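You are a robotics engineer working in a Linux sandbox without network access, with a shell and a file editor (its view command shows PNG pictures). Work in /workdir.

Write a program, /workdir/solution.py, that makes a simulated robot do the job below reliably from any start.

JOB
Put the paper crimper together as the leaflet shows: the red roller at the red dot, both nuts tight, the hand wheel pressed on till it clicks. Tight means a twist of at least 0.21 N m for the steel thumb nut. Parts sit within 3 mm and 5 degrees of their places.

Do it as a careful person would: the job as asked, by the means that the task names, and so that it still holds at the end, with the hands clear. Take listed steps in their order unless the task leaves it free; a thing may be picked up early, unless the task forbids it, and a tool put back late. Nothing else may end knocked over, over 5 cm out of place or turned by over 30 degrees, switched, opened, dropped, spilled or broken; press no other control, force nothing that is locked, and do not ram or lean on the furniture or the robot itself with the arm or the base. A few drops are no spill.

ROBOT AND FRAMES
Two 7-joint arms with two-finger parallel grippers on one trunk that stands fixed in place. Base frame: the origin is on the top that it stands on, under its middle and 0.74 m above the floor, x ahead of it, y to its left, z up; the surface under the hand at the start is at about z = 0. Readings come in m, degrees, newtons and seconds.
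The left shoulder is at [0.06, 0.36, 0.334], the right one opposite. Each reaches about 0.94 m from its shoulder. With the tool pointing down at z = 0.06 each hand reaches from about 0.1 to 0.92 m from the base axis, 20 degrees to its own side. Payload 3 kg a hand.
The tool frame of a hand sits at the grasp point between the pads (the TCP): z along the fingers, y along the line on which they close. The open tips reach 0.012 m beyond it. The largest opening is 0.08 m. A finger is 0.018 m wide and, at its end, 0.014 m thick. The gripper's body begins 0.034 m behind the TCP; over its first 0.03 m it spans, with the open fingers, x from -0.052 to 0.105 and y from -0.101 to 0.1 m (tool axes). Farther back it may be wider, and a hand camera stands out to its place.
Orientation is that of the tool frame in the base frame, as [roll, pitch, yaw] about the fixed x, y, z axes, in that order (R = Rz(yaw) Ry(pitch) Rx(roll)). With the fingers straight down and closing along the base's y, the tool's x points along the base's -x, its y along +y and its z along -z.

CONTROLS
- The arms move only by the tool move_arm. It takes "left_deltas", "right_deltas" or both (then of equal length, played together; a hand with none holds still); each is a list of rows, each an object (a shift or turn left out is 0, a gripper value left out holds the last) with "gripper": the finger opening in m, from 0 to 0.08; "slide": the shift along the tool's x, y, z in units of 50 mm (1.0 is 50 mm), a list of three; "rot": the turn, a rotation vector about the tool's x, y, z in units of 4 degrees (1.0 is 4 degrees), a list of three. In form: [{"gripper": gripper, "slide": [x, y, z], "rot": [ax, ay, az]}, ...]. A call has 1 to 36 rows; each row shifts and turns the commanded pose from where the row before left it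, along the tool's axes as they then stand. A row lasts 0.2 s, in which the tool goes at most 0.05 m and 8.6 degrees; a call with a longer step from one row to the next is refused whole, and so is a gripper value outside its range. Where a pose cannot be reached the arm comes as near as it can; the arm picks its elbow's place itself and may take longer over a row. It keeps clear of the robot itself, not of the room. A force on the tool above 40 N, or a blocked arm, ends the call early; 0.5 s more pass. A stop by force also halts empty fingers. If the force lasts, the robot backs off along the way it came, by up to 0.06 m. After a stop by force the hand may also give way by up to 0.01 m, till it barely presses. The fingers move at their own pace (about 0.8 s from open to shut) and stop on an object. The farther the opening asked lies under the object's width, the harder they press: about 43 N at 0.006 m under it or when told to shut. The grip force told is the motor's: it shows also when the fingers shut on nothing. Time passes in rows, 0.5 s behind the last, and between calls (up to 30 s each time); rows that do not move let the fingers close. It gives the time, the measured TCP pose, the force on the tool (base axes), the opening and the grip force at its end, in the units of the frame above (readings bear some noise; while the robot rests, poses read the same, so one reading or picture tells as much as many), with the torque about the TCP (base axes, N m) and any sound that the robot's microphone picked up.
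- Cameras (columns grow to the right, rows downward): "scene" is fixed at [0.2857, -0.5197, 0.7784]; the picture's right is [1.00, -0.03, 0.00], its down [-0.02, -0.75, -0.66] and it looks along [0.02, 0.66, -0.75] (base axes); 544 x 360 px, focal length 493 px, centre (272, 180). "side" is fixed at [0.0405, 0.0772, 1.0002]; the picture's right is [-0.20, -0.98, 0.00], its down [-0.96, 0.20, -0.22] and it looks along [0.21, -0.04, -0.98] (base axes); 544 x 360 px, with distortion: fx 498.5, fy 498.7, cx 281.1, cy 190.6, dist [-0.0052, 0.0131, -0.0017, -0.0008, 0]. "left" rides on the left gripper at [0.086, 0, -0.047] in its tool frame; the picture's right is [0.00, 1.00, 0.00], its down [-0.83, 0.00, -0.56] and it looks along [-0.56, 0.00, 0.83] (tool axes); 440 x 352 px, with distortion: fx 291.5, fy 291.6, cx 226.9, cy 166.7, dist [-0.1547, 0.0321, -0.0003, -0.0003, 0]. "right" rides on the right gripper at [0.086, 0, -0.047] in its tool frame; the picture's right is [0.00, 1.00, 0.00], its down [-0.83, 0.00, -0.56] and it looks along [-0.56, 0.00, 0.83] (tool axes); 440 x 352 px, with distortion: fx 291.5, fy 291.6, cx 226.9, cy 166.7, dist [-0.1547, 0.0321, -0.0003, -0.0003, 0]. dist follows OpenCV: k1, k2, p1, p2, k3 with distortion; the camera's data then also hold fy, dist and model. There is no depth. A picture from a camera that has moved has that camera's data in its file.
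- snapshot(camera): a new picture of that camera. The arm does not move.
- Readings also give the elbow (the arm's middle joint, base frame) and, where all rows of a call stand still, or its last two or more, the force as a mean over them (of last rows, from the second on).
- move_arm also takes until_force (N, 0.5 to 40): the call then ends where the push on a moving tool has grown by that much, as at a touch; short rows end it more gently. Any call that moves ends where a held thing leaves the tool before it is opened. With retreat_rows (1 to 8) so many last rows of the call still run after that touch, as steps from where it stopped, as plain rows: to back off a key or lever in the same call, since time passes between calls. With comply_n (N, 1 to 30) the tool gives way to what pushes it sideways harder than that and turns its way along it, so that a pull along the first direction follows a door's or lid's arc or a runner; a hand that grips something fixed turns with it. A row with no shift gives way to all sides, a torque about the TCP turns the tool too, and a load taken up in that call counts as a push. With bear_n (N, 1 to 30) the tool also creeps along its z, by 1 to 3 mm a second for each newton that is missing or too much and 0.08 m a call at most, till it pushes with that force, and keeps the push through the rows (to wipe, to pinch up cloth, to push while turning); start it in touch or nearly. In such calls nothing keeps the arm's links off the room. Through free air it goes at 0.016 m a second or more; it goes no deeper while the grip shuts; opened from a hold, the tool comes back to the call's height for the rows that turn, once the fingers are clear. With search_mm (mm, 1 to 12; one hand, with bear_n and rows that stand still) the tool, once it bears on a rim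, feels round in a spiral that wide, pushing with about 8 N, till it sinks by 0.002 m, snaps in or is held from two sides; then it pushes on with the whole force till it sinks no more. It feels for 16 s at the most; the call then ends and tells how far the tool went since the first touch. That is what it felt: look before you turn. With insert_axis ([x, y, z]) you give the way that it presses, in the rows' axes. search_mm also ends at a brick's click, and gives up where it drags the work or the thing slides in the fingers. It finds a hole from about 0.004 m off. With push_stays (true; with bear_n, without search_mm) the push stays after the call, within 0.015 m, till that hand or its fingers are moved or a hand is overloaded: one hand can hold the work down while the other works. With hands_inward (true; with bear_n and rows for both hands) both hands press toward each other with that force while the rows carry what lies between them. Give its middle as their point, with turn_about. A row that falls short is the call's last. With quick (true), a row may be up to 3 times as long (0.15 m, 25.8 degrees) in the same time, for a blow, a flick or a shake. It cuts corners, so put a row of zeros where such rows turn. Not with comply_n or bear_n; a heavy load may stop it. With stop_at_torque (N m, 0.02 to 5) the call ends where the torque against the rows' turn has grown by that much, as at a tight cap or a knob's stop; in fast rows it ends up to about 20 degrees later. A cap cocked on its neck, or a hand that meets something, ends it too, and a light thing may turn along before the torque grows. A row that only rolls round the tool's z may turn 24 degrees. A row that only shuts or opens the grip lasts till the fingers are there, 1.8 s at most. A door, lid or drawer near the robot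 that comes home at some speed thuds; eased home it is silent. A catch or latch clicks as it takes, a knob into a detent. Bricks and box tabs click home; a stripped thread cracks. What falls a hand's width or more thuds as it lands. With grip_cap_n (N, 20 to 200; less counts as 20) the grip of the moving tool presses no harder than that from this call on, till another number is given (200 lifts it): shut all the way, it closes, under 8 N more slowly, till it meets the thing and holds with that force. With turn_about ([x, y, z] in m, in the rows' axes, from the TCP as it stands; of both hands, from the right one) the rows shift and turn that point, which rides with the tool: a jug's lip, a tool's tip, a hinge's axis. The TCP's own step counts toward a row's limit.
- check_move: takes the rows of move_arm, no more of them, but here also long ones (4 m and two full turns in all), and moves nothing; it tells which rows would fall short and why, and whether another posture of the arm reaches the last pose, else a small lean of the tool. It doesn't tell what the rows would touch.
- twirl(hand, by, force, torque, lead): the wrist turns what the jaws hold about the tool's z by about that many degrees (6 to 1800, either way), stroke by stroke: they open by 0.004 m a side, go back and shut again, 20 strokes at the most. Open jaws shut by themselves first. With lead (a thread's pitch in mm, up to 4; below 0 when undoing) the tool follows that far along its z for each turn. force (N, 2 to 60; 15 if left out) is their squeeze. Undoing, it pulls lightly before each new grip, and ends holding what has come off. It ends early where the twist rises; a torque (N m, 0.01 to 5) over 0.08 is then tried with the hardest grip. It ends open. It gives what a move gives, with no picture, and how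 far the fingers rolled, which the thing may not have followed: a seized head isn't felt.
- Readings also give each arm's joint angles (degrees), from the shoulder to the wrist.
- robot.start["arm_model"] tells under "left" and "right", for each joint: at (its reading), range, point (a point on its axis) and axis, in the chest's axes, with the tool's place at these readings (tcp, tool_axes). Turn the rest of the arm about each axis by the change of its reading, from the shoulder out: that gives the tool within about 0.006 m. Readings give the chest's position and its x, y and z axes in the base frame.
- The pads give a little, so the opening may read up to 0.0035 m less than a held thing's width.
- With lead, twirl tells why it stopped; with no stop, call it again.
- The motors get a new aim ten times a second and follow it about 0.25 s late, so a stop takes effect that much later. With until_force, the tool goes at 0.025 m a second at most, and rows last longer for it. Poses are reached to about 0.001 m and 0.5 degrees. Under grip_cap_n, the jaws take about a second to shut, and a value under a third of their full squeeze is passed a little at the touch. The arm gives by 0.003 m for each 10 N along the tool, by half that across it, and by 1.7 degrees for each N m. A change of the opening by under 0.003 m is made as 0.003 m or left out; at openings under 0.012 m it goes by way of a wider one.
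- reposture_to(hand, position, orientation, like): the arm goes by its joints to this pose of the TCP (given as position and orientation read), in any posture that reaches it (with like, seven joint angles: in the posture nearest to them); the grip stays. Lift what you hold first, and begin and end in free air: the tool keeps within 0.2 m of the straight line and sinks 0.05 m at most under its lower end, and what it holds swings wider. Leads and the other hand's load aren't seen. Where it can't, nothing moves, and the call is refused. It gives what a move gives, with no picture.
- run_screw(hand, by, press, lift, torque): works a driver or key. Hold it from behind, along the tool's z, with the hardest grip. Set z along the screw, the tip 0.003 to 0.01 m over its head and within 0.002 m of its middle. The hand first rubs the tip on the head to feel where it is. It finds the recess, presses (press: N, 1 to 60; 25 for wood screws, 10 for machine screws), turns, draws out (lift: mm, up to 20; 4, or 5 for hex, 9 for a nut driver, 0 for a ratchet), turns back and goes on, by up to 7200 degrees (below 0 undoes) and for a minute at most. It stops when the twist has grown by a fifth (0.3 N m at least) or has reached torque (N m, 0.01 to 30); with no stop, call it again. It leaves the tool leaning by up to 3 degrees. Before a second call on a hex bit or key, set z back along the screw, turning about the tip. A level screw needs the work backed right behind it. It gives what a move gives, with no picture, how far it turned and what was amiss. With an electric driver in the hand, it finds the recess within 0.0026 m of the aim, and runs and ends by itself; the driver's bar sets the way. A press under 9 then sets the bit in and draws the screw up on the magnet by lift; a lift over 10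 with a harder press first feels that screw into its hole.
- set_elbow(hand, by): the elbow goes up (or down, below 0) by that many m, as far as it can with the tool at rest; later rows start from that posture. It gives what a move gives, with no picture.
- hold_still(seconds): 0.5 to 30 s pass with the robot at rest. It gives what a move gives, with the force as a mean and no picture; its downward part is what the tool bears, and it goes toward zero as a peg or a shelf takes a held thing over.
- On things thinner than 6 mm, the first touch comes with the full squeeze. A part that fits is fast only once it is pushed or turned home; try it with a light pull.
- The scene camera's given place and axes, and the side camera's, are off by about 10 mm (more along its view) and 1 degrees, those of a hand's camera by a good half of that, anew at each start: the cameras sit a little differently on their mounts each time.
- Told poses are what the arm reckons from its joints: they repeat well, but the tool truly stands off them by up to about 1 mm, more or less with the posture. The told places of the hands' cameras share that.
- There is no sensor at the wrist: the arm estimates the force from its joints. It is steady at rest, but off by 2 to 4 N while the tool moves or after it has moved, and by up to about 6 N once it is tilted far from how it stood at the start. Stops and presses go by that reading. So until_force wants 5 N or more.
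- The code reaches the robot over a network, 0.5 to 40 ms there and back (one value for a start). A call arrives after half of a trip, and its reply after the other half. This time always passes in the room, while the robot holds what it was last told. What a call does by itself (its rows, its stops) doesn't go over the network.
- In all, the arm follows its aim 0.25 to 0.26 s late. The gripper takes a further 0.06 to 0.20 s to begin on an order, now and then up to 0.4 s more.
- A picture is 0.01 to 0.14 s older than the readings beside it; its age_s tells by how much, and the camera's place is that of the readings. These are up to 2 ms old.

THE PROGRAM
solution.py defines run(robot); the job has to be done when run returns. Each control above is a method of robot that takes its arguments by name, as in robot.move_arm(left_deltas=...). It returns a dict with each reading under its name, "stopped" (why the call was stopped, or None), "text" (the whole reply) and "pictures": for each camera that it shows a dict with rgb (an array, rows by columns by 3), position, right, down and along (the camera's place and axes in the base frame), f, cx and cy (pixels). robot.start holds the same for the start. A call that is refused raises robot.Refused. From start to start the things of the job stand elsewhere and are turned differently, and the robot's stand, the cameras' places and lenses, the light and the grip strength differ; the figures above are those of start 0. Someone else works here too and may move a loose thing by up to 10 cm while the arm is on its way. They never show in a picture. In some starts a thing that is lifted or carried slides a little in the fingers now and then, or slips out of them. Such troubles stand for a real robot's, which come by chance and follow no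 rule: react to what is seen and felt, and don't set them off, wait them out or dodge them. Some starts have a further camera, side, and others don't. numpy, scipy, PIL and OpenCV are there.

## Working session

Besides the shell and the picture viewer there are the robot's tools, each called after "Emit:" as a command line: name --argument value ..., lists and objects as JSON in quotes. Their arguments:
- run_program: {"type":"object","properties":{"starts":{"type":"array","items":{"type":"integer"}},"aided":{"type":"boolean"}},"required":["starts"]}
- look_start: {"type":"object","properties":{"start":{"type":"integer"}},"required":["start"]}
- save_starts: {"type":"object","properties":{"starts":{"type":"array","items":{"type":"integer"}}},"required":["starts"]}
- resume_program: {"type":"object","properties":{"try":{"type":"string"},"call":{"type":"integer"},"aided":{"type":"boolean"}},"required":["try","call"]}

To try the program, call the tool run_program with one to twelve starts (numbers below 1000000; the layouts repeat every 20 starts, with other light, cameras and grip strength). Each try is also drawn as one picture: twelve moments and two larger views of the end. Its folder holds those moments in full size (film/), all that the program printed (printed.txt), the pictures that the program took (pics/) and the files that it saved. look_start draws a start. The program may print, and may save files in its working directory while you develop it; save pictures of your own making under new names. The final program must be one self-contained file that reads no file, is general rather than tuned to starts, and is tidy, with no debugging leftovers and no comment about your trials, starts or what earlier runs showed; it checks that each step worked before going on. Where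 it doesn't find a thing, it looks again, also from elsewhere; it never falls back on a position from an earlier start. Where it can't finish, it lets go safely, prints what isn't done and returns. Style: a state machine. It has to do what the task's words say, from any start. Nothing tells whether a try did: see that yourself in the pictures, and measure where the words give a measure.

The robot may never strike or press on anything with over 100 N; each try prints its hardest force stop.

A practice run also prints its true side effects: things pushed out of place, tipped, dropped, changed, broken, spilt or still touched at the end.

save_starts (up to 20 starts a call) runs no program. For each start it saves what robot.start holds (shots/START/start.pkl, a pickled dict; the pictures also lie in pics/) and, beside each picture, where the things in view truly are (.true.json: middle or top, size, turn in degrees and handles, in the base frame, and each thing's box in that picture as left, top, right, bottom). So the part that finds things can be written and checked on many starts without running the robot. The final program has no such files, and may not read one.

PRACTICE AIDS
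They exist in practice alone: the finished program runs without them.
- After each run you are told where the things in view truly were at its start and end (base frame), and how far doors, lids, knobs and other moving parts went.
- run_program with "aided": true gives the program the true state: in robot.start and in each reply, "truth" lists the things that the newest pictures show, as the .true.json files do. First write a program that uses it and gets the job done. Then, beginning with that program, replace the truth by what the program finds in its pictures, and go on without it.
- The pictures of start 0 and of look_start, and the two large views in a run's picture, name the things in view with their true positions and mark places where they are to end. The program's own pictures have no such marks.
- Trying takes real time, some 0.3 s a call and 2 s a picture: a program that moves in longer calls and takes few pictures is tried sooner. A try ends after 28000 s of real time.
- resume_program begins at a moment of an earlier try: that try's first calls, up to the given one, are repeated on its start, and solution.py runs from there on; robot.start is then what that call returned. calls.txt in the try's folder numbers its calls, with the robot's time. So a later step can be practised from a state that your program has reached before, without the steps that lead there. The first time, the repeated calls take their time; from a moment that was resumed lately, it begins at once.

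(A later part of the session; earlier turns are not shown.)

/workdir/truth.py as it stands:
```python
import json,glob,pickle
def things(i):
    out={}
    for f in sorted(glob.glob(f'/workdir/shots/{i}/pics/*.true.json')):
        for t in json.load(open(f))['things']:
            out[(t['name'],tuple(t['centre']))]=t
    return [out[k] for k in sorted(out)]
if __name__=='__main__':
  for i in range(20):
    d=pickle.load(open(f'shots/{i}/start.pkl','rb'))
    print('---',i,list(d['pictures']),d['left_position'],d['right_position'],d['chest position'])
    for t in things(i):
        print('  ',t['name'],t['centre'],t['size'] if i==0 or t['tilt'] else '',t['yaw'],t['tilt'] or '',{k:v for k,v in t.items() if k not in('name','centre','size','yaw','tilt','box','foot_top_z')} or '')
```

```bash
cd /workdir; python3 truth.py > v/truth.txt; tail -n +151 v/truth.txt | grep -v -e tile -e leaflet
```

```text
--- 9 ['scene', 'right', 'left', 'side'] [0.4817, 0.4692, 0.2968] [0.5559, 0.0678, 0.3119] [-0.0002, -0.0, 0.334]
   bearing plate [0.284, -0.028, 0.005]  115.0  
   brass bush [0.286, 0.323, 0.008]  129.0  
   brass bush [0.3, -0.096, 0.018]  -56.0  
   brass bush [0.407, 0.181, 0.026]  15.0  
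   brass bush [0.457, 0.019, 0.01] [0.021, 0.021, 0.016] -60.0 90 
   brass thumb nut [0.508, -0.23, 0.009]  90.0  
   drive roller [0.512, 0.091, 0.015] [0.03, 0.03, 0.124] -11.0 90 
   hand wheel [0.482, 0.137, 0.014]  -147.0  
   idle roller [0.491, 0.267, 0.055]  -7.0  
   parts block [0.4, 0.371, 0.022]  -67.0  
   parts block [0.444, -0.05, 0.022]  -88.0  
   spacer sleeve [0.417, 0.411, 0.066]  -67.0  
   spacer sleeve [0.477, -0.079, 0.066]  -88.0  
   steel thumb nut [0.285, 0.253, 0.009]  -106.0  
   steel thumb nut [0.412, 0.047, 0.009]  73.0  
--- 10 ['scene', 'right', 'left', 'side'] [0.5594, 0.2097, 0.3398] [0.5153, -0.1958, 0.364] [0.0001, 0.0002, 0.3339]
   bearing plate [0.245, 0.256, 0.005]  123.0  
   brass bush [0.227, -0.125, 0.008]  -26.0  
   brass bush [0.304, 0.081, 0.008]  54.0  
   brass bush [0.317, -0.052, 0.008]  -26.0  
   brass bush [0.485, -0.215, 0.008]  -177.0  
   brass thumb nut [0.458, -0.33, 0.009]  90.0  
   drive roller [0.453, 0.007, 0.062]  157.0  
   hand wheel [0.447, 0.07, 0.014]  92.0  
   idle roller [0.402, 0.13, 0.055]  -94.0  
   parts block [0.407, 0.294, 0.022]  -87.0  
   parts block [0.412, -0.112, 0.022]  -75.0  
   spacer sleeve [0.436, 0.327, 0.066]  -87.0  
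   spacer sleeve [0.45, -0.134, 0.066]  -75.0  
   steel thumb nut [0.147, -0.002, 0.009]  -179.0  
   steel thumb nut [0.194, 0.053, 0.009]  -84.0  
--- 11 ['scene', 'right', 'left', 'side'] [0.5353, 0.3485, 0.2993] [0.5252, -0.1292, 0.3753] [-0.0, -0.0, 0.3339]
   bearing plate [0.352, 0.44, 0.005]  168.0  
   brass bush [0.224, -0.009, 0.009] [0.021, 0.021, 0.016] -123.0 56 
   brass bush [0.261, -0.102, 0.008]  80.0  
   brass bush [0.325, 0.34, 0.008]  -160.0  
   brass bush [0.35, -0.146, 0.008]  112.0  
   brass thumb nut [0.508, -0.33, 0.009]  90.0  
   drive roller [0.504, 0.074, 0.062]  81.0  
   hand wheel [0.493, 0.16, 0.014]  177.0  
   idle roller [0.556, 0.252, 0.055]  -160.0  
   parts block [0.429, 0.287, 0.022]  -92.0  
   parts block [0.451, -0.126, 0.022]  -107.0  
   spacer sleeve [0.461, 0.317, 0.066]  -92.0  
   spacer sleeve [0.472, -0.165, 0.066]  -107.0  
   steel thumb nut [0.224, 0.014, 0.009]  -115.0  
   steel thumb nut [0.311, 0.08, 0.009]  88.0  
--- 12 ['scene', 'right', 'left', 'side'] [0.4324, 0.3558, 0.3507] [0.6502, -0.149, 0.3791] [0.0001, 0.0001, 0.3342]
   bearing plate [0.198, 0.031, 0.005]  -103.0  
   brass bush [0.283, 0.295, 0.008]  -128.0  
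   brass bush [0.31, -0.108, 0.008]  -100.0  
   brass bush [0.36, 0.277, 0.008]  10.0  
   brass bush [0.387, -0.202, 0.009] [0.021, 0.021, 0.016] 3.0 56 
   brass thumb nut [0.508, -0.33, 0.009]  90.0  
   drive roller [0.496, -0.049, 0.062]  -118.0  
   hand wheel [0.484, 0.158, 0.014]  -157.0  
   idle roller [0.314, 0.119, 0.055]  -112.0  
   parts block [0.451, -0.171, 0.022]  -81.0  
   parts block [0.455, 0.322, 0.022]  -81.0  
   spacer sleeve [0.481, 0.358, 0.066]  -81.0  
   spacer sleeve [0.486, -0.196, 0.066]  -81.0  
   steel thumb nut [0.317, 0.172, 0.009]  -74.0  
   steel thumb nut [0.323, -0.178, 0.009]  8.0  
--- 13 ['scene', 'right', 'left', 'side'] [0.3461, 0.4291, 0.3108] [0.566, -0.0288, 0.352] [0.0, -0.0, 0.334]
   bearing plate [0.28, 0.038, 0.005]  130.0  
   brass bush [0.224, 0.112, 0.008]  -31.0  
   brass bush [0.261, 0.245, 0.026]  -126.0  
   brass bush [0.337, -0.16, 0.008]  -20.0  
   brass bush [0.36, 0.375, 0.008]  134.0  
   brass thumb nut [0.508, -0.28, 0.009]  90.0  
   drive roller [0.512, 0.026, 0.062]  166.0  
   hand wheel [0.491, 0.122, 0.014]  124.0  
   idle roller [0.391, 0.315, 0.061]  -154.0  
   parts block [0.425, 0.342, 0.022]  -100.0  
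   parts block [0.469, -0.1, 0.022]  -89.0  
   spacer sleeve [0.461, 0.367, 0.066]  -100.0  
   spacer sleeve [0.501, -0.13, 0.066]  -89.0  
   steel thumb nut [0.265, 0.251, 0.009]  -150.0  
   steel thumb nut [0.314, -0.104, 0.009]  113.0  
--- 14 ['scene', 'right', 'left', 'side'] [0.5511, 0.3552, 0.3102] [0.6567, -0.1852, 0.3608] [0.0001, 0.0, 0.3341]
   bearing plate [0.234, 0.1, 0.005]  -141.0  
   brass bush [0.263, -0.054, 0.008]  -56.0  
   brass bush [0.349, 0.028, 0.008]  -68.0  
   brass bush [0.377, 0.371, 0.008]  -18.0  
   brass bush [0.425, 0.052, 0.026]  97.0  
   brass thumb nut [0.508, -0.33, 0.009]  90.0  
   drive roller [0.494, 0.008, 0.062]  102.0  
   hand wheel [0.494, 0.067, 0.014]  90.0  
   idle roller [0.509, 0.147, 0.055]  12.0  
   parts block [0.443, -0.118, 0.022]  -60.0  
   parts block [0.448, 0.285, 0.022]  -90.0  
   spacer sleeve [0.479, 0.316, 0.066]  -90.0  
   spacer sleeve [0.485, -0.129, 0.066]  -60.0  
   steel thumb nut [0.225, -0.07, 0.009]  -57.0  
   steel thumb nut [0.282, 0.304, 0.009]  78.0  
--- 15 ['scene', 'right', 'left', 'side'] [0.4561, 0.4935, 0.3075] [0.5684, 0.0322, 0.3889] [-0.0001, -0.0002, 0.3341]
   bearing plate [0.226, 0.013, 0.005]  -18.0  
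   brass bush [0.183, 0.08, 0.008] [0.021, 0.021, 0.016] -61.0 180 
   brass bush [0.276, 0.008, 0.018]  41.0  
   brass bush [0.335, -0.071, 0.008]  -28.0  
   brass bush [0.494, 0.243, 0.008]  102.0  
   drive roller [0.569, -0.033, 0.015] [0.03, 0.03, 0.124] -87.0 90 
   hand wheel [0.478, 0.158, 0.014]  -75.0  
   idle roller [0.391, 0.302, 0.061]  -77.0  
   parts block [0.354, 0.325, 0.022]  -77.0  
   parts block [0.436, -0.056, 0.022]  -87.0  
   spacer sleeve [0.377, 0.362, 0.066]  -77.0  
   spacer sleeve [0.468, -0.085, 0.066]  -87.0  
   steel thumb nut [0.204, 0.225, 0.009]  3.0  
   steel thumb nut [0.48, 0.064, 0.009]  -16.0  
--- 16 ['scene', 'right', 'left', 'side'] [0.4549, 0.4949, 0.3497] [0.564, 0.0991, 0.3503] [-0.0, 0.0, 0.334]
   bearing plate [0.181, 0.163, 0.005]  120.0  
   brass bush [0.235, -0.078, 0.026]  -126.0  
   brass bush [0.248, 0.114, 0.008]  39.0  
   brass bush [0.296, 0.009, 0.008]  1.0  
   brass bush [0.321, 0.415, 0.008]  -6.0  
   drive roller [0.451, 0.021, 0.062]  172.0  
   hand wheel [0.441, 0.171, 0.014]  -82.0  
   idle roller [0.262, 0.313, 0.055]  -39.0  
   parts block [0.398, 0.335, 0.022]  -90.0  
   spacer sleeve [0.37, -0.151, 0.066]  -111.0  
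   spacer sleeve [0.429, 0.366, 0.066]  -90.0  
   steel thumb nut [0.232, -0.089, 0.009]  145.0  
   steel thumb nut [0.415, 0.237, 0.009]  49.0  
--- 17 ['scene', 'right', 'left', 'side'] [0.5492, 0.3267, 0.2909] [0.6579, -0.1585, 0.3285] [-0.0001, 0.0, 0.3341]
   bearing plate [0.185, 0.109, 0.005]  -13.0  
   brass bush [0.239, 0.182, 0.008]  -110.0  
   brass bush [0.334, 0.092, 0.01] [0.021, 0.021, 0.016] 94.0 90 
   brass bush [0.412, -0.071, 0.008] [0.021, 0.021, 0.016] -18.0 180 
   brass bush [0.462, 0.166, 0.008]  -42.0  
   brass thumb nut [0.508, -0.33, 0.009]  90.0  
   drive roller [0.431, -0.237, 0.062]  158.0  
   hand wheel [0.491, 0.012, 0.014]  -166.0  
   idle roller [0.461, 0.121, 0.055]  90.0  
   parts block [0.434, -0.135, 0.022]  -83.0  
   parts block [0.449, 0.294, 0.022]  -95.0  
   spacer sleeve [0.469, -0.163, 0.066]  -83.0  
   spacer sleeve [0.483, 0.322, 0.066]  -95.0  
   steel thumb nut [0.327, 0.231, 0.009]  -130.0  
   steel thumb nut [0.338, -0.049, 0.009]  163.0  
--- 18 ['scene', 'right', 'left', 'side'] [0.431, 0.447, 0.4004] [0.5258, -0.0724, 0.3071] [-0.0001, 0.0001, 0.334]
   bearing plate [0.281, 0.126, 0.005]  -76.0  
   brass bush [0.289, 0.275, 0.008]  -116.0  
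   brass bush [0.365, 0.02, 0.008]  -20.0  
   brass bush [0.382, -0.036, 0.008]  86.0  
   brass bush [0.497, 0.214, 0.008]  10.0  
   brass thumb nut [0.508, -0.33, 0.009]  90.0  
   drive roller [0.44, -0.014, 0.062]  -60.0  
   hand wheel [0.48, 0.077, 0.014]  -93.0  
   idle roller [0.414, 0.206, 0.055]  110.0  
   parts block [0.445, -0.155, 0.022]  -99.0  
   spacer sleeve [0.471, -0.19, 0.066]  -99.0  
   spacer sleeve [0.483, 0.342, 0.066]  -87.0  
   steel thumb nut [0.337, -0.056, 0.009]  22.0  
   steel thumb nut [0.344, 0.249, 0.009]  -143.0  
--- 19 ['scene', 'right', 'left', 'side'] [0.4514, 0.4936, 0.305] [0.5794, -0.0143, 0.3819] [0.0001, -0.0001, 0.3338]
   bearing plate [0.247, 0.086, 0.005]  -95.0  
   brass bush [0.31, 0.21, 0.008]  -175.0  
   brass bush [0.343, 0.305, 0.008]  116.0  
   brass bush [0.356, 0.079, 0.008]  156.0  
   brass bush [0.49, 0.234, 0.008]  -4.0  
   drive roller [0.317, -0.023, 0.015] [0.03, 0.03, 0.124] -94.0 90 
   hand wheel [0.486, 0.031, 0.014]  77.0  
   idle roller [0.458, 0.155, 0.055]  126.0  
   parts block [0.444, -0.074, 0.022]  -94.0  
   parts block [0.454, 0.338, 0.022]  -92.0  
   spacer sleeve [0.473, -0.107, 0.066]  -94.0  
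   spacer sleeve [0.486, 0.368, 0.066]  -92.0  
   steel thumb nut [0.26, -0.083, 0.009]  52.0  
   steel thumb nut [0.293, 0.256, 0.009]  -106.0  
```

Emit:
look_start --start 7

```text
t: 0.0
left_position: [0.4452, 0.3504, 0.3927]
left_orientation: [179.9, 0.1, 179.9]
left_force: [0.0, 0.0, 0.0]
left_moment: [0.0, 0.0, 0.0]
left_gripper_width: 0.0799
left_finger_force: 0.0
left_joint angles: [2.7, -31.1, -1.0, 140.2, -0.7, 70.9, 1.9]
left_elbow: [-0.033, 0.366, 0.6471]
right_position: [0.6299, -0.1506, 0.316]
right_orientation: [180.0, 0.1, 179.8]
right_force: [0.0, 0.0, 0.0]
right_moment: [0.0, 0.0, 0.0]
right_gripper_width: 0.0799
right_finger_force: 0.1
right_joint angles: [14.7, 10.9, 5.9, 106.9, -1.2, 62.2, 21.2]
right_elbow: [0.1939, -0.316, 0.629]
chest position: [-0.0, 0.0001, 0.334]
chest axes: [[1.0, 0.0, 0.0], [0.0, 1.0, 0.0], [0.0, 0.0, 1.0]]
pictures: runs/002_start7/pics/000_scene.png, runs/002_start7/pics/000_right.png, runs/002_start7/pics/000_left.png, runs/002_start7/pics/000_side.png
```

View /workdir/runs/002_start7/pics/000_side.png

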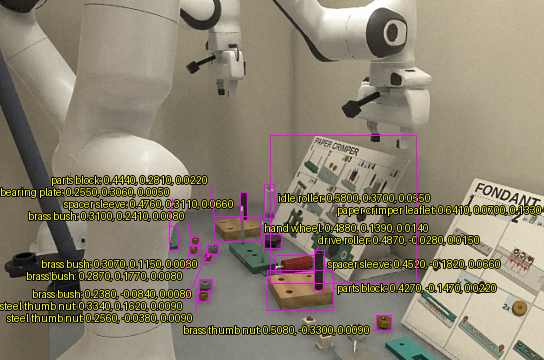

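View /workdir/runs/002_start7/pics/000_scene.png

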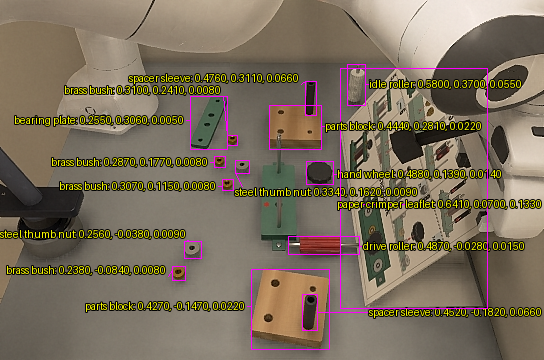

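```bash
cd /workdir; cat > lib0.py <<'E'
import math, pickle, time
import numpy as np
from scipy.spatial.transform import Rotation as Rot
from PIL import Image
def Rz(d): return Rot.from_euler('z',d,degrees=True).as_matrix()
def Ry(d): return Rot.from_euler('y',d,degrees=True).as_matrix()
def Rx(d): return Rot.from_euler('x',d,degrees=True).as_matrix()
DOWN=np.diag([-1.,1.,-1.])
class Bot:
    def __init__(s,robot):
        s.r=robot; s.last=robot.start; s.n=0
    def pose(s,h):
        return np.array(s.last[h+'_position'],float), Rot.from_euler('xyz',s.last[h+'_orientation'],degrees=True).as_matrix()
    def rows(s,h,p,R,step=0.04,ang=7,grip=None,frm=None):
        p0,R0=frm or s.pose(h)
        p=np.array(p,float)
        rv=Rot.from_matrix(R0.T@R).as_rotvec()
        n=max(1,math.ceil(max(np.linalg.norm(p-p0)/step,np.degrees(np.linalg.norm(rv))/ang)))
        out=[];Rc=R0
        for i in range(n):
            row={'slide':(Rc.T@(p-p0)/n/0.05).tolist(),'rot':(np.degrees(rv)/n/4).tolist()}
            if grip is not None: row['gripper']=grip
            out.append(row); Rc=Rc@Rot.from_rotvec(rv/n).as_matrix()
        return out
    def move(s,h,rows,**k):
        s.last=s.r.move_arm(**{h+'_deltas':rows},**k); return s.last
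    def goto(s,h,p,R,step=0.04,ang=7,grip=None,**k):
        rows=s.rows(h,p,R,step,ang,grip)
        while rows:
            r=s.move(h,rows[:36],**k); rows=rows[36:]
            if r['stopped']: print('STOP',r['stopped']); break
        pp,RR=s.pose(h)
        print(h,'at',pp,'err',np.round((pp-p)*1000,1),round(np.degrees(Rot.from_matrix(RR.T@R).magnitude()),2),'F',r[h+'_force'],'w',r[h+'_gripper_width'],r[h+'_joint angles'])
        return r
    def look(s,h,target,dist,yaw=0,pitch=0):
        R=Rz(yaw)@Ry(-pitch)@DOWN
        cam=np.array(target)-dist*(R@np.array([-.56,0,.83]))
        return s.goto(h,cam-R@np.array([.086,0,-.047]),R)
    def save(s,name,pic):
        pickle.dump((pic,{k:v for k,v in s.last.items() if k!='pictures'}),open(name+'.pkl','wb'))
E
cat lib0.py > solution.py; cat >> solution.py <<'E'
def run(robot):
    b=Bot(robot)
    t=time.time()
    r=b.goto('right',[0.35,-0.3,0.35],DOWN)
    print(r['text']); print(list(r), list(r['pictures']), time.time()-t)
    n=0
    for y in (0.2,0.085,-0.03):
        for z in (0.2,0.09):
            x=0.4475+z*0.193/0.265
            t=time.time()
            r=b.look('left',[x,y,z],0.2,0,18)
            print(time.time()-t)
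            b.save(f'leaf{n}',r['pictures']['left']); n+=1
    t=time.time()
    r=robot.snapshot(camera='left'); print(r['text'],list(r),time.time()-t)
E
```

```text
(no output)
```

Emit:
run_program --starts '[0]'

```text
start 0: the program crashed; ended at 3 s after 2 calls; force stops 0; side effects: none; picture: runs/003_start0/film.png
truly, at the start (base frame, m): brass bush middle [0.299, 0.037, 0.026], turned 121.0 degrees; brass bush middle [0.245, 0.252, 0.008], turned -53.0 degrees; spacer sleeve middle [0.403, 0.319, 0.066], turned -89.0 degrees; idle roller middle [0.392, 0.102, 0.055], turned 166.0 degrees; brass bush middle [0.139, 0.121, 0.008], turned -125.0 degrees; brass bush middle [0.312, 0.104, 0.026], turned 16.0 degrees; spacer sleeve middle [0.356, -0.188, 0.066], turned -91.0 degrees; drive roller middle [0.324, -0.067, 0.062], turned -95.0 degrees; bearing plate middle [0.136, -0.014, 0.005], turned -123.0 degrees; steel thumb nut middle [0.255, 0.141, 0.009], turned -146.0 degrees; steel thumb nut middle [0.236, -0.04, 0.009], turned 131.0 degrees; hand wheel middle [0.391, 0.013, 0.014], turned -32.0 degrees; paper crimper leaflet middle [0.544, 0.085, 0.133], turned -91.0 degrees; parts block middle [0.372, 0.288, 0.022], turned -89.0 degrees; parts block middle [0.326, -0.157, 0.022], turned -91.0 degrees; brass thumb nut middle [0.408, -0.33, 0.009], turned 90.0 degrees
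truly, at the end (base frame, m): brass bush middle [0.299, 0.037, 0.026], turned 121.0 degrees; brass bush middle [0.245, 0.252, 0.008], turned -53.0 degrees; spacer sleeve middle [0.403, 0.319, 0.066], turned -89.0 degrees; idle roller middle [0.392, 0.102, 0.055], turned 166.0 degrees; brass bush middle [0.139, 0.121, 0.008], turned -125.0 degrees; brass bush middle [0.312, 0.104, 0.026], turned 16.0 degrees; spacer sleeve middle [0.356, -0.188, 0.066], turned -91.0 degrees; drive roller middle [0.324, -0.067, 0.062], turned -95.0 degrees; bearing plate middle [0.136, -0.014, 0.005], turned -123.0 degrees; steel thumb nut middle [0.255, 0.141, 0.009], turned -146.0 degrees; steel thumb nut middle [0.236, -0.04, 0.009], turned 131.0 degrees; hand wheel middle [0.391, 0.013, 0.014], turned -32.0 degrees; paper crimper leaflet middle [0.544, 0.085, 0.133], turned -91.0 degrees; letter s tile middle [0.343, -0.34, 0.013], turned -93.0 degrees; parts block middle [0.372, 0.288, 0.022], turned -89.0 degrees; brass thumb nut middle [0.408, -0.33, 0.009], turned 90.0 degrees
right at [ 0.3505 -0.2995  0.3501] err [0.5 0.5 0.1] 0.0 F [0.7, -2.1, 0.6] w 0.0799 [10.5, -48.3, 1.1, 157.5, 0.9, 70.8, 10.9]
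t: 2.3
left_position: [0.4668, 0.2503, 0.3152]
left_orientation: [180.0, 0.0, -180.0]
left_force: [-0.4, -0.8, -0.3]
left_moment: [0.09, -0.04, -0.07]
left_gripper_width: 0.0799
left_finger_force: 0.1
left_joint angles: [7.9, -20.9, 6.9, 143.2, 2.9, 57.6, 12.7]
left_elbow: [0.0229, 0.355, 0.6577]
right_position: [0.3505, -0.2995, 0.3501]
right_orientation: [180.0, 0.0, -180.0]
right_force: [0.7, -2.1, 0.6]
right_moment: [0.11, 0.08, 0.07]
right_gripper_width: 0.0799
right_finger_force: 0.1
right_joint angles: [10.5, -48.3, 1.1, 157.5, 0.9, 70.8, 10.9]
right_elbow: [-0.118, -0.391, 0.6061]
right joints allow a turn about the tool's z of: [140.0, -280.0]
chest position: [0.0, 0.0002, 0.3341]
chest axes: [[1.0, 0.0, 0.0], [0.0, 1.0, 0.0], [0.0, 0.0, 1.0]]
['stopped', 'text', 't', 'left_position', 'left_orientation', 'left_force', 'left_moment', 'left_gripper_width', 'left_finger_force', 'left_joint angles', 'left_elbow', 'right_position', 'right_orientation', 'right_force', 'right_moment', 'right_gripper_width', 'right_finger_force', 'right_joint angles', 'right_elbow', "right joints allow a turn about the tool's z of", 'chest position', 'chest axes', 'pictures'] [] 0.4628269672393799
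left at [0.5315 0.2003 0.3047] err [-0.2  0.3 -0.4] 0.19 F [0.0, -0.7, -0.5] w 0.0799 [6.5, -13.9, 13.2, 143.5, -5.3, 33.2, 23.6]
0.2689671516418457
Traceback (most recent call last):
  File "solution.py", line 53, in run
    b.save(f'leaf{n}',r['pictures']['left']); n+=1
                      ~~~~~~~~~~~~~^^^^^^^^
KeyError: 'left'
```

```bash
cd /workdir; cat >> lib0.py <<'E'
    def snap(s,cam,name=None):
        r=s.r.snapshot(camera=cam)
        pic=r['pictures'][cam]
        if name: s.save(name,pic)
        return pic
E
cat lib0.py > solution.py; cat >> solution.py <<'E'
def run(robot):
    b=Bot(robot)
    r=b.goto('right',[0.35,-0.3,0.35],DOWN)
    n=0
    for y in (0.2,0.085,-0.03):
        for z in (0.19,0.09):
            x=0.4475+z*0.193/0.265
            r=b.look('left',[x,y,z],0.2,0,18)
            t=time.time()
            b.snap('left',f'leaf{n}'); n+=1
            print(time.time()-t)
    r=robot.snapshot(camera='left'); print(r['text'],list(r),time.time()-t)
E
```

```text
(no output)
```

Emit:
run_program --starts '[0]'

```text
start 0: the program ran to its end; ended at 11 s after 14 calls; force stops 0; side effects: none; picture: runs/004_start0/film.png
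truly, at the start (base frame, m): brass bush middle [0.299, 0.037, 0.026], turned 121.0 degrees; brass bush middle [0.245, 0.252, 0.008], turned -53.0 degrees; spacer sleeve middle [0.403, 0.319, 0.066], turned -89.0 degrees; idle roller middle [0.392, 0.102, 0.055], turned 166.0 degrees; brass bush middle [0.139, 0.121, 0.008], turned -125.0 degrees; brass bush middle [0.312, 0.104, 0.026], turned 16.0 degrees; spacer sleeve middle [0.356, -0.188, 0.066], turned -91.0 degrees; drive roller middle [0.324, -0.067, 0.062], turned -95.0 degrees; bearing plate middle [0.136, -0.014, 0.005], turned -123.0 degrees; steel thumb nut middle [0.255, 0.141, 0.009], turned -146.0 degrees; steel thumb nut middle [0.236, -0.04, 0.009], turned 131.0 degrees; hand wheel middle [0.391, 0.013, 0.014], turned -32.0 degrees; paper crimper leaflet middle [0.544, 0.085, 0.133], turned -91.0 degrees; parts block middle [0.372, 0.288, 0.022], turned -89.0 degrees; parts block middle [0.326, -0.157, 0.022], turned -91.0 degrees; brass thumb nut middle [0.408, -0.33, 0.009], turned 90.0 degrees
truly, at the end (base frame, m): brass bush middle [0.299, 0.037, 0.026], turned 121.0 degrees; brass bush middle [0.245, 0.252, 0.008], turned -53.0 degrees; spacer sleeve middle [0.403, 0.319, 0.066], turned -89.0 degrees; idle roller middle [0.392, 0.102, 0.055], turned 166.0 degrees; brass bush middle [0.139, 0.121, 0.008], turned -125.0 degrees; brass bush middle [0.312, 0.104, 0.026], turned 16.0 degrees; spacer sleeve middle [0.356, -0.188, 0.066], turned -91.0 degrees; drive roller middle [0.324, -0.067, 0.062], turned -95.0 degrees; bearing plate middle [0.136, -0.014, 0.005], turned -123.0 degrees; steel thumb nut middle [0.255, 0.141, 0.009], turned -146.0 degrees; steel thumb nut middle [0.236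, -0.04, 0.009], turned 131.0 degrees; hand wheel middle [0.391, 0.013, 0.014], turned -32.0 degrees; paper crimper leaflet middle [0.544, 0.085, 0.133], turned -91.0 degrees; parts block middle [0.326, -0.157, 0.022], turned -91.0 degrees; letter s tile middle [0.343, -0.34, 0.013], turned -93.0 degrees; brass thumb nut middle [0.408, -0.33, 0.009], turned 90.0 degrees
right at [ 0.3505 -0.2995  0.3501] err [0.5 0.5 0.1] 0.0 F [0.7, -2.1, 0.6] w 0.0799 [10.5, -48.3, 1.1, 157.5, 0.9, 70.8, 10.9]
left at [0.5239 0.2002 0.2946] err [-0.5  0.2 -0.5] 0.3 F [0.1, -1.1, -0.9] w 0.0799 [6.5, -14.1, 13.6, 145.3, -5.2, 31.9, 24.2]
0.41975927352905273
left at [0.4519 0.2    0.1953] err [0.4 0.  0.2] 0.46 F [-0.3, -0.8, 0.3] w 0.0799 [3.3, -12.4, 19.5, 161.7, -12.5, 13.3, 35.0]
0.3448150157928467
left at [0.5245 0.0841 0.2945] err [ 0.1 -0.9 -0.6] 0.32 F [-2.2, -0.5, 1.2] w 0.0799 [6.6, -5.4, 25.5, 134.9, -12.7, 35.4, 41.6]
0.3668975830078125
left at [0.4516 0.0851 0.1957] err [0.1 0.1 0.6] 0.28 F [0.5, -0.4, 1.2] w 0.0799 [6.0, -3.2, 29.0, 149.5, -26.4, 20.3, 58.8]
0.32833123207092285
left at [ 0.525  -0.03    0.2951] err [ 0.6  0.  -0. ] 0.34 F [-0.3, -0.4, 1.7] w 0.0799 [10.9, 7.7, 31.9, 119.7, -23.6, 42.7, 57.9]
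0.3276815414428711
left at [ 0.4516 -0.0304  0.1948] err [ 0.1 -0.4 -0.3] 0.5 F [0.6, -1.5, 0.7] w 0.0799 [15.7, 9.9, 30.1, 132.9, -36.4, 30.4, 75.7]
0.3396413326263428
taken ['stopped', 'text', 'taken', 'pictures'] 0.6527221202850342
```

```bash
cd /workdir; ls . runs/004_start0 runs/004_start0/pics; cat runs/004_start0/calls.txt | cut -c1-200; python3 -c "
import pickle,cv2,numpy as np,glob
fs=sorted(glob.glob('runs/004_start0/**/leaf*.pkl',recursive=True)) or sorted(glob.glob('leaf*.pkl'))
print(fs)
ims=[cv2.resize(pickle.load(open(f,'rb'))[0]['rgb'][::-1,::-1,::-1],None,fx=1.4,fy=1.4,interpolation=cv2.INTER_CUBIC) for f in fs]
cv2.imwrite('v/leaf.png',np.vstack([np.hstack(ims[0::2]),np.hstack(ims[1::2])]))
"
```

```text
.:
lib0.py
pics
runs
shots
solution.py
start0
truth.py
v

runs/004_start0:
calls.txt
film
film.png
leaf0.pkl
leaf1.pkl
leaf2.pkl
leaf3.pkl
leaf4.pkl
leaf5.pkl
pics
printed.txt
solution.py

runs/004_start0/pics:
000_left.json
000_left.png
000_right.json
000_right.png
000_scene.json
000_scene.png
000_side.json
000_side.png
003_left.json
003_left.png
005_left.json
005_left.png
008_left.json
008_left.png
010_left.json
010_left.png
012_left.json
012_left.png
014_left.json
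014_left.png
015_left.json
015_left.png
1 2.3 s move_arm
2 3.5 s move_arm
3 3.5 s snapshot
4 4.9 s move_arm
5 4.9 s snapshot
6 6.4 s move_arm
7 6.5 s snapshot
8 7.8 s move_arm
9 7.8 s snapshot
10 9.3 s move_arm
11 9.3 s snapshot
12 10.7 s move_arm
13 10.7 s snapshot
14 10.7 s snapshot
['runs/004_start0/leaf0.pkl', 'runs/004_start0/leaf1.pkl', 'runs/004_start0/leaf2.pkl', 'runs/004_start0/leaf3.pkl', 'runs/004_start0/leaf4.pkl', 'runs/004_start0/leaf5.pkl']
```

View /workdir/v/leaf.png

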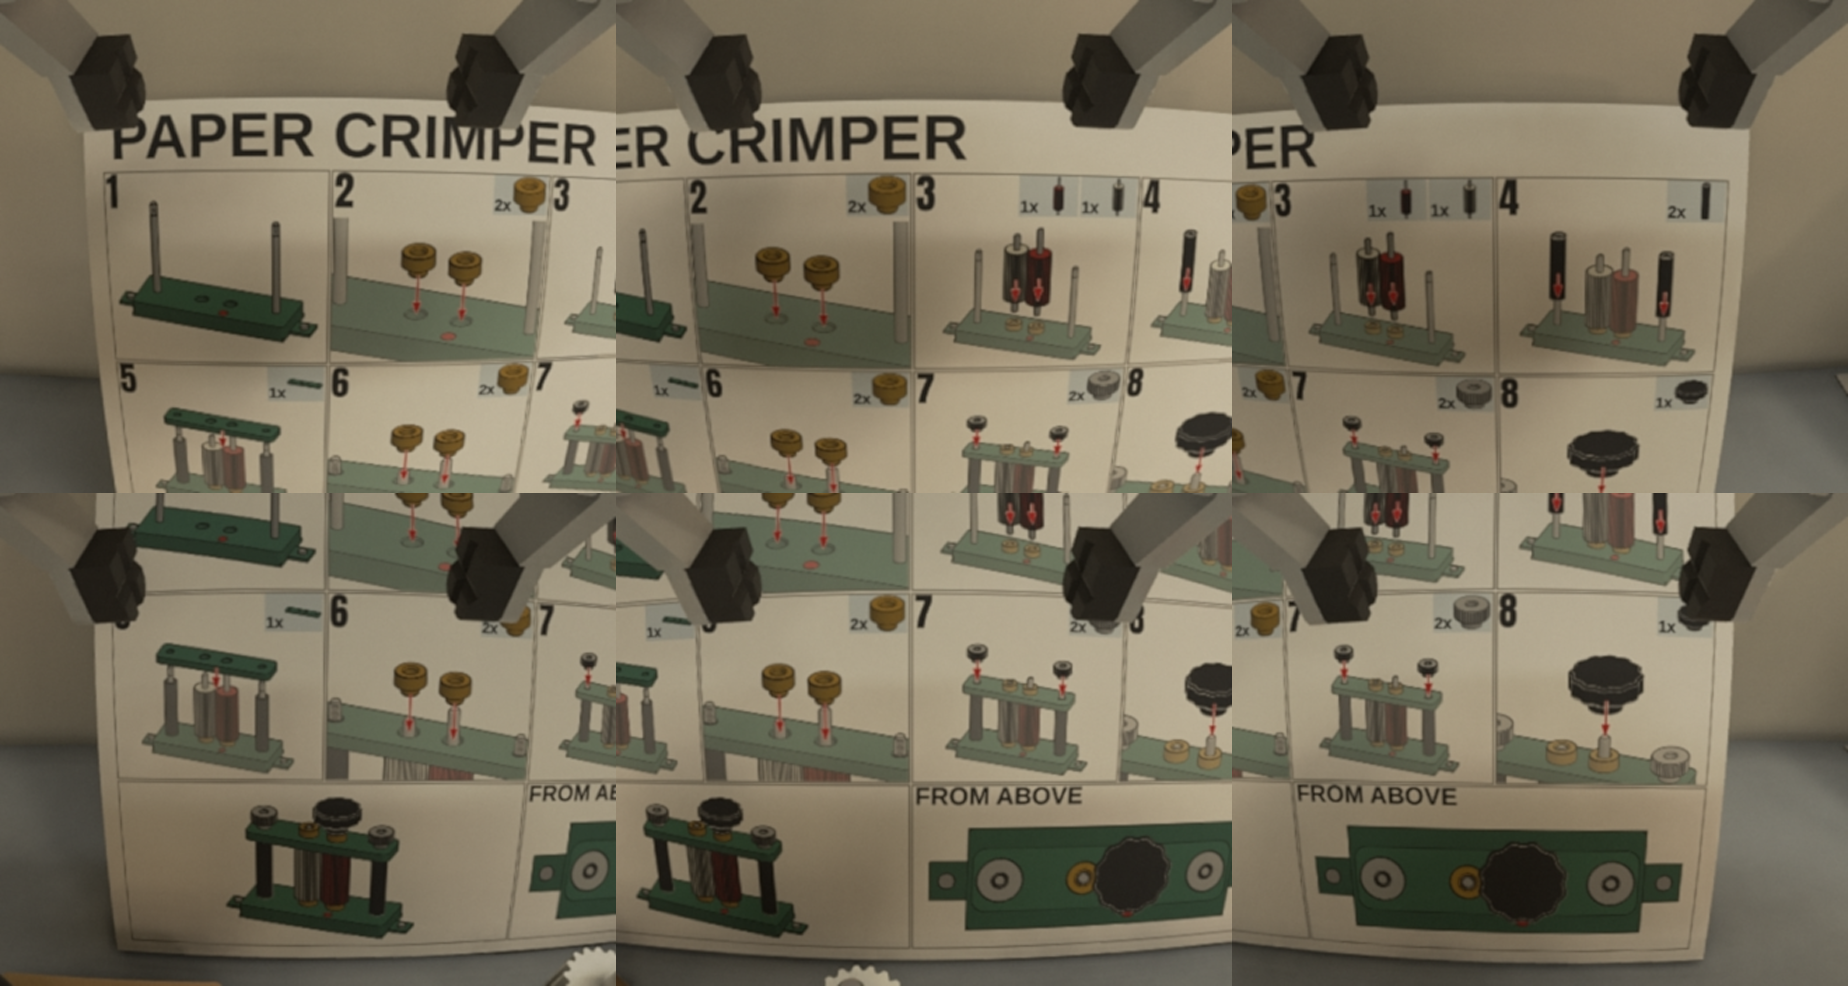

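```bash
cd /workdir; cat lib0.py > solution.py; cat >> solution.py <<'E'
def run(robot):
    b=Bot(robot)
    # start 7 geometry survey with right hand
    b.goto('left',[0.3,0.45,0.4],DOWN)
    b.goto('right',[0.4,-0.15,0.35],DOWN)
    h='right'
    def shot(name,t,d,yaw,pitch):
        b.look(h,t,d,yaw,pitch); b.snap(h,name)
    shot('a0',[0.41,0.07,0.018],0.25,0,-34)
    shot('a1',[0.41,0.07,0.05],0.22,0,0)
    shot('a2',[0.487,-0.028,0.015],0.16,0,-34)
    shot('a3',[0.488,0.139,0.02],0.18,0,-34)
    shot('a4',[0.427,-0.147,0.044],0.2,0,-34)
    b.goto(h,[0.3,-0.1,0.2],DOWN)
    shot('a5',[0.25,-0.06,0.01],0.125,0,-34)
    shot('a6',[0.25,-0.06,0.01],0.15,90,10)
    b.goto(h,[0.3,0.0,0.2],DOWN)
    shot('a7',[0.41,0.07,0.06],0.22,0,30)
    b.goto(h,[0.33,0.0,0.2],DOWN)
    shot('a8',[0.255,0.306,0.01],0.16,40,-34)
E
```

```text
(no output)
```

Emit:
run_program --starts '[7]'

```text
start 7: the program ran to its end; ended at 29 s after 23 calls; force stops 0; side effects: none; picture: runs/005_start7/film.png
truly, at the start (base frame, m): brass bush middle [0.307, 0.115, 0.008], turned 106.0 degrees; brass bush middle [0.31, 0.241, 0.008], turned 10.0 degrees; spacer sleeve middle [0.476, 0.311, 0.066], turned -91.0 degrees; idle roller middle [0.58, 0.37, 0.055], turned -168.0 degrees; brass bush middle [0.287, 0.177, 0.008], turned -121.0 degrees; brass bush middle [0.238, -0.084, 0.008], turned 175.0 degrees; spacer sleeve middle [0.452, -0.182, 0.066], turned -100.0 degrees; drive roller middle [0.487, -0.028, 0.015], turned -90.0 degrees; bearing plate middle [0.255, 0.306, 0.005], turned -102.0 degrees; steel thumb nut middle [0.334, 0.162, 0.009], turned 168.0 degrees; steel thumb nut middle [0.256, -0.038, 0.009], turned 58.0 degrees; hand wheel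 middle [0.488, 0.139, 0.014], turned -105.0 degrees; paper crimper leaflet middle [0.641, 0.07, 0.133], turned -89.0 degrees; parts block middle [0.427, -0.147, 0.022], turned -100.0 degrees; brass thumb nut middle [0.508, -0.33, 0.009], turned 90.0 degrees; parts block middle [0.444, 0.281, 0.022], turned -91.0 degrees
truly, at the end (base frame, m): brass bush middle [0.307, 0.115, 0.008], turned 106.0 degrees; brass bush middle [0.31, 0.241, 0.008], turned 10.0 degrees; spacer sleeve middle [0.476, 0.311, 0.066], turned -91.0 degrees; idle roller middle [0.58, 0.37, 0.055], turned -168.0 degrees; brass bush middle [0.287, 0.177, 0.008], turned -121.0 degrees; brass bush middle [0.238, -0.084, 0.008], turned 175.0 degrees; spacer sleeve middle [0.452, -0.182, 0.066], turned -100.0 degrees; drive roller middle [0.487, -0.028, 0.015], turned -90.0 degrees; bearing plate middle [0.255, 0.306, 0.005], turned -102.0 degrees; steel thumb nut middle [0.334, 0.162, 0.009], turned 168.0 degrees; steel thumb nut middle [0.256, -0.038, 0.009], turned 58.0 degrees; hand wheel middle [0.488, 0.139, 0.014], turned -105.0 degrees; parts block middle [0.444, 0.281, 0.022], turned -91.0 degrees; paper crimper leaflet middle [0.648, 0.068, 0.133], turned -88.0 degrees
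left at [0.2993 0.4494 0.4   ] err [-0.7 -0.6  0. ] 0.22 F [2.6, 0.7, 1.3] w 0.0799 [-5.5, -59.2, -10.6, 154.8, -9.1, 83.8, -10.1]
right at [ 0.3999 -0.1501  0.3496] err [-0.1 -0.1 -0.4] 0.22 F [-0.3, -1.6, -1.1] w 0.0799 [19.9, -27.4, 10.7, 143.3, 5.5, 63.7, 27.2]
right at [0.4538 0.07   0.1815] err [-1.2  0.   0.2] 0.38 F [-1.1, 1.5, 0.0] w 0.0799 [26.3, 32.4, 17.0, 96.2, 13.4, 78.9, 37.0]
right at [0.3727 0.0698 0.1865] err [-0.1 -0.2  0.9] 0.57 F [-0.1, -0.9, -0.5] w 0.0799 [37.6, 9.4, 16.3, 130.8, -4.0, 39.6, 56.9]
right at [ 0.5318 -0.0279  0.0876] err [-0.2  0.1 -0.5] 0.57 F [-0.1, -0.8, 0.7] w 0.0799 [19.9, 42.1, 12.1, 93.6, 8.9, 75.3, 26.4]
right at [0.533  0.1392 0.1136] err [0.  0.2 0.4] 0.27 F [0.4, -0.1, -1.4] w 0.0799 [31.8, 59.7, 15.0, 58.7, 9.2, 88.2, 40.0]
right at [ 0.4712 -0.1479  0.1571] err [-0.8 -0.9 -0.1] 0.26 F [0.7, -0.1, -1.6] w 0.0799 [12.4, 18.5, 10.4, 120.3, 10.1, 73.3, 17.5]
right at [ 0.2999 -0.0982  0.2002] err [-0.1  1.8  0.2] 0.58 F [-1.3, 0.5, -1.8] w 0.0799 [25.4, -22.3, 24.8, 162.3, 13.9, 39.1, 37.9]
right at [ 0.2946 -0.0595  0.0473] err [-0.4  0.5 -0.8] 0.51 F [0.8, 0.2, -0.5] w 0.0799 [22.7, 21.9, 20.0, 140.8, 21.4, 46.8, 24.4]
right at [ 0.2496 -0.072   0.0867] err [-0.4 -0.5  0. ] 0.46 F [-0.5, -0.5, -1.8] w 0.0799 [16.3, 3.2, 48.1, 167.1, 45.2, 2.3, -71.2]
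right at [ 0.3006 -0.0011  0.2004] err [ 0.6 -1.1  0.4] 0.14 F [1.2, -1.0, -1.1] w 0.0799 [-0.8, -13.4, 58.5, 148.5, 17.8, 40.0, 43.3]
right at [0.3104 0.07   0.1592] err [0.4 0.  0.4] 0.54 F [0.9, -1.3, -1.0] w 0.0799 [-38.4, -25.7, 105.2, 146.0, -10.8, 16.4, 81.2]
right at [0.3296 0.0007 0.1999] err [-0.4  0.7 -0.1] 0.55 F [-0.2, -0.4, -0.5] w 0.0799 [-7.3, -9.0, 61.5, 145.6, 11.7, 39.2, 44.7]
right at [0.2917 0.304  0.093 ] err [  2.2 -30.9   9.9] 4.12 F [0.0, -0.1, -3.0] w 0.0799 [56.7, 81.2, 38.7, 25.4, -21.2, 105.0, 36.6]
```

```bash
cd /workdir; cat > mont.py <<'E'
import pickle,cv2,numpy as np,glob,sys
def load(f):
    if f.endswith('.pkl'): return pickle.load(open(f,'rb'))[0]['rgb'][:,:,::-1]
    return cv2.imread(f)
def mont(fs,out,cols=3,sc=1.4,flip=False,label=True):
    ims=[]
    for f in fs:
        im=load(f) if isinstance(f,str) else f
        if flip: im=im[::-1,::-1]
        im=cv2.resize(np.ascontiguousarray(im),None,fx=sc,fy=sc,interpolation=cv2.INTER_CUBIC)
        if label and isinstance(f,str): cv2.putText(im,f.split('/')[-1],(5,18),0,0.6,(0,255,255),1)
        ims.append(im)
    H=max(i.shape[0] for i in ims);W=max(i.shape[1] for i in ims)
    rows=(len(ims)+cols-1)//cols
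    M=np.zeros((rows*H,cols*W,3),np.uint8)
    for k,im in enumerate(ims): M[k//cols*H:k//cols*H+im.shape[0],k%cols*W:k%cols*W+im.shape[1]]=im
    cv2.imwrite(out,M)
if __name__=='__main__':
    mont(sys.argv[4:],sys.argv[1],int(sys.argv[2]),float(sys.argv[3]))
E
python3 mont.py v/m.png 3 1.4 runs/005_start7/a*.pkl
```

```text
(no output)
```

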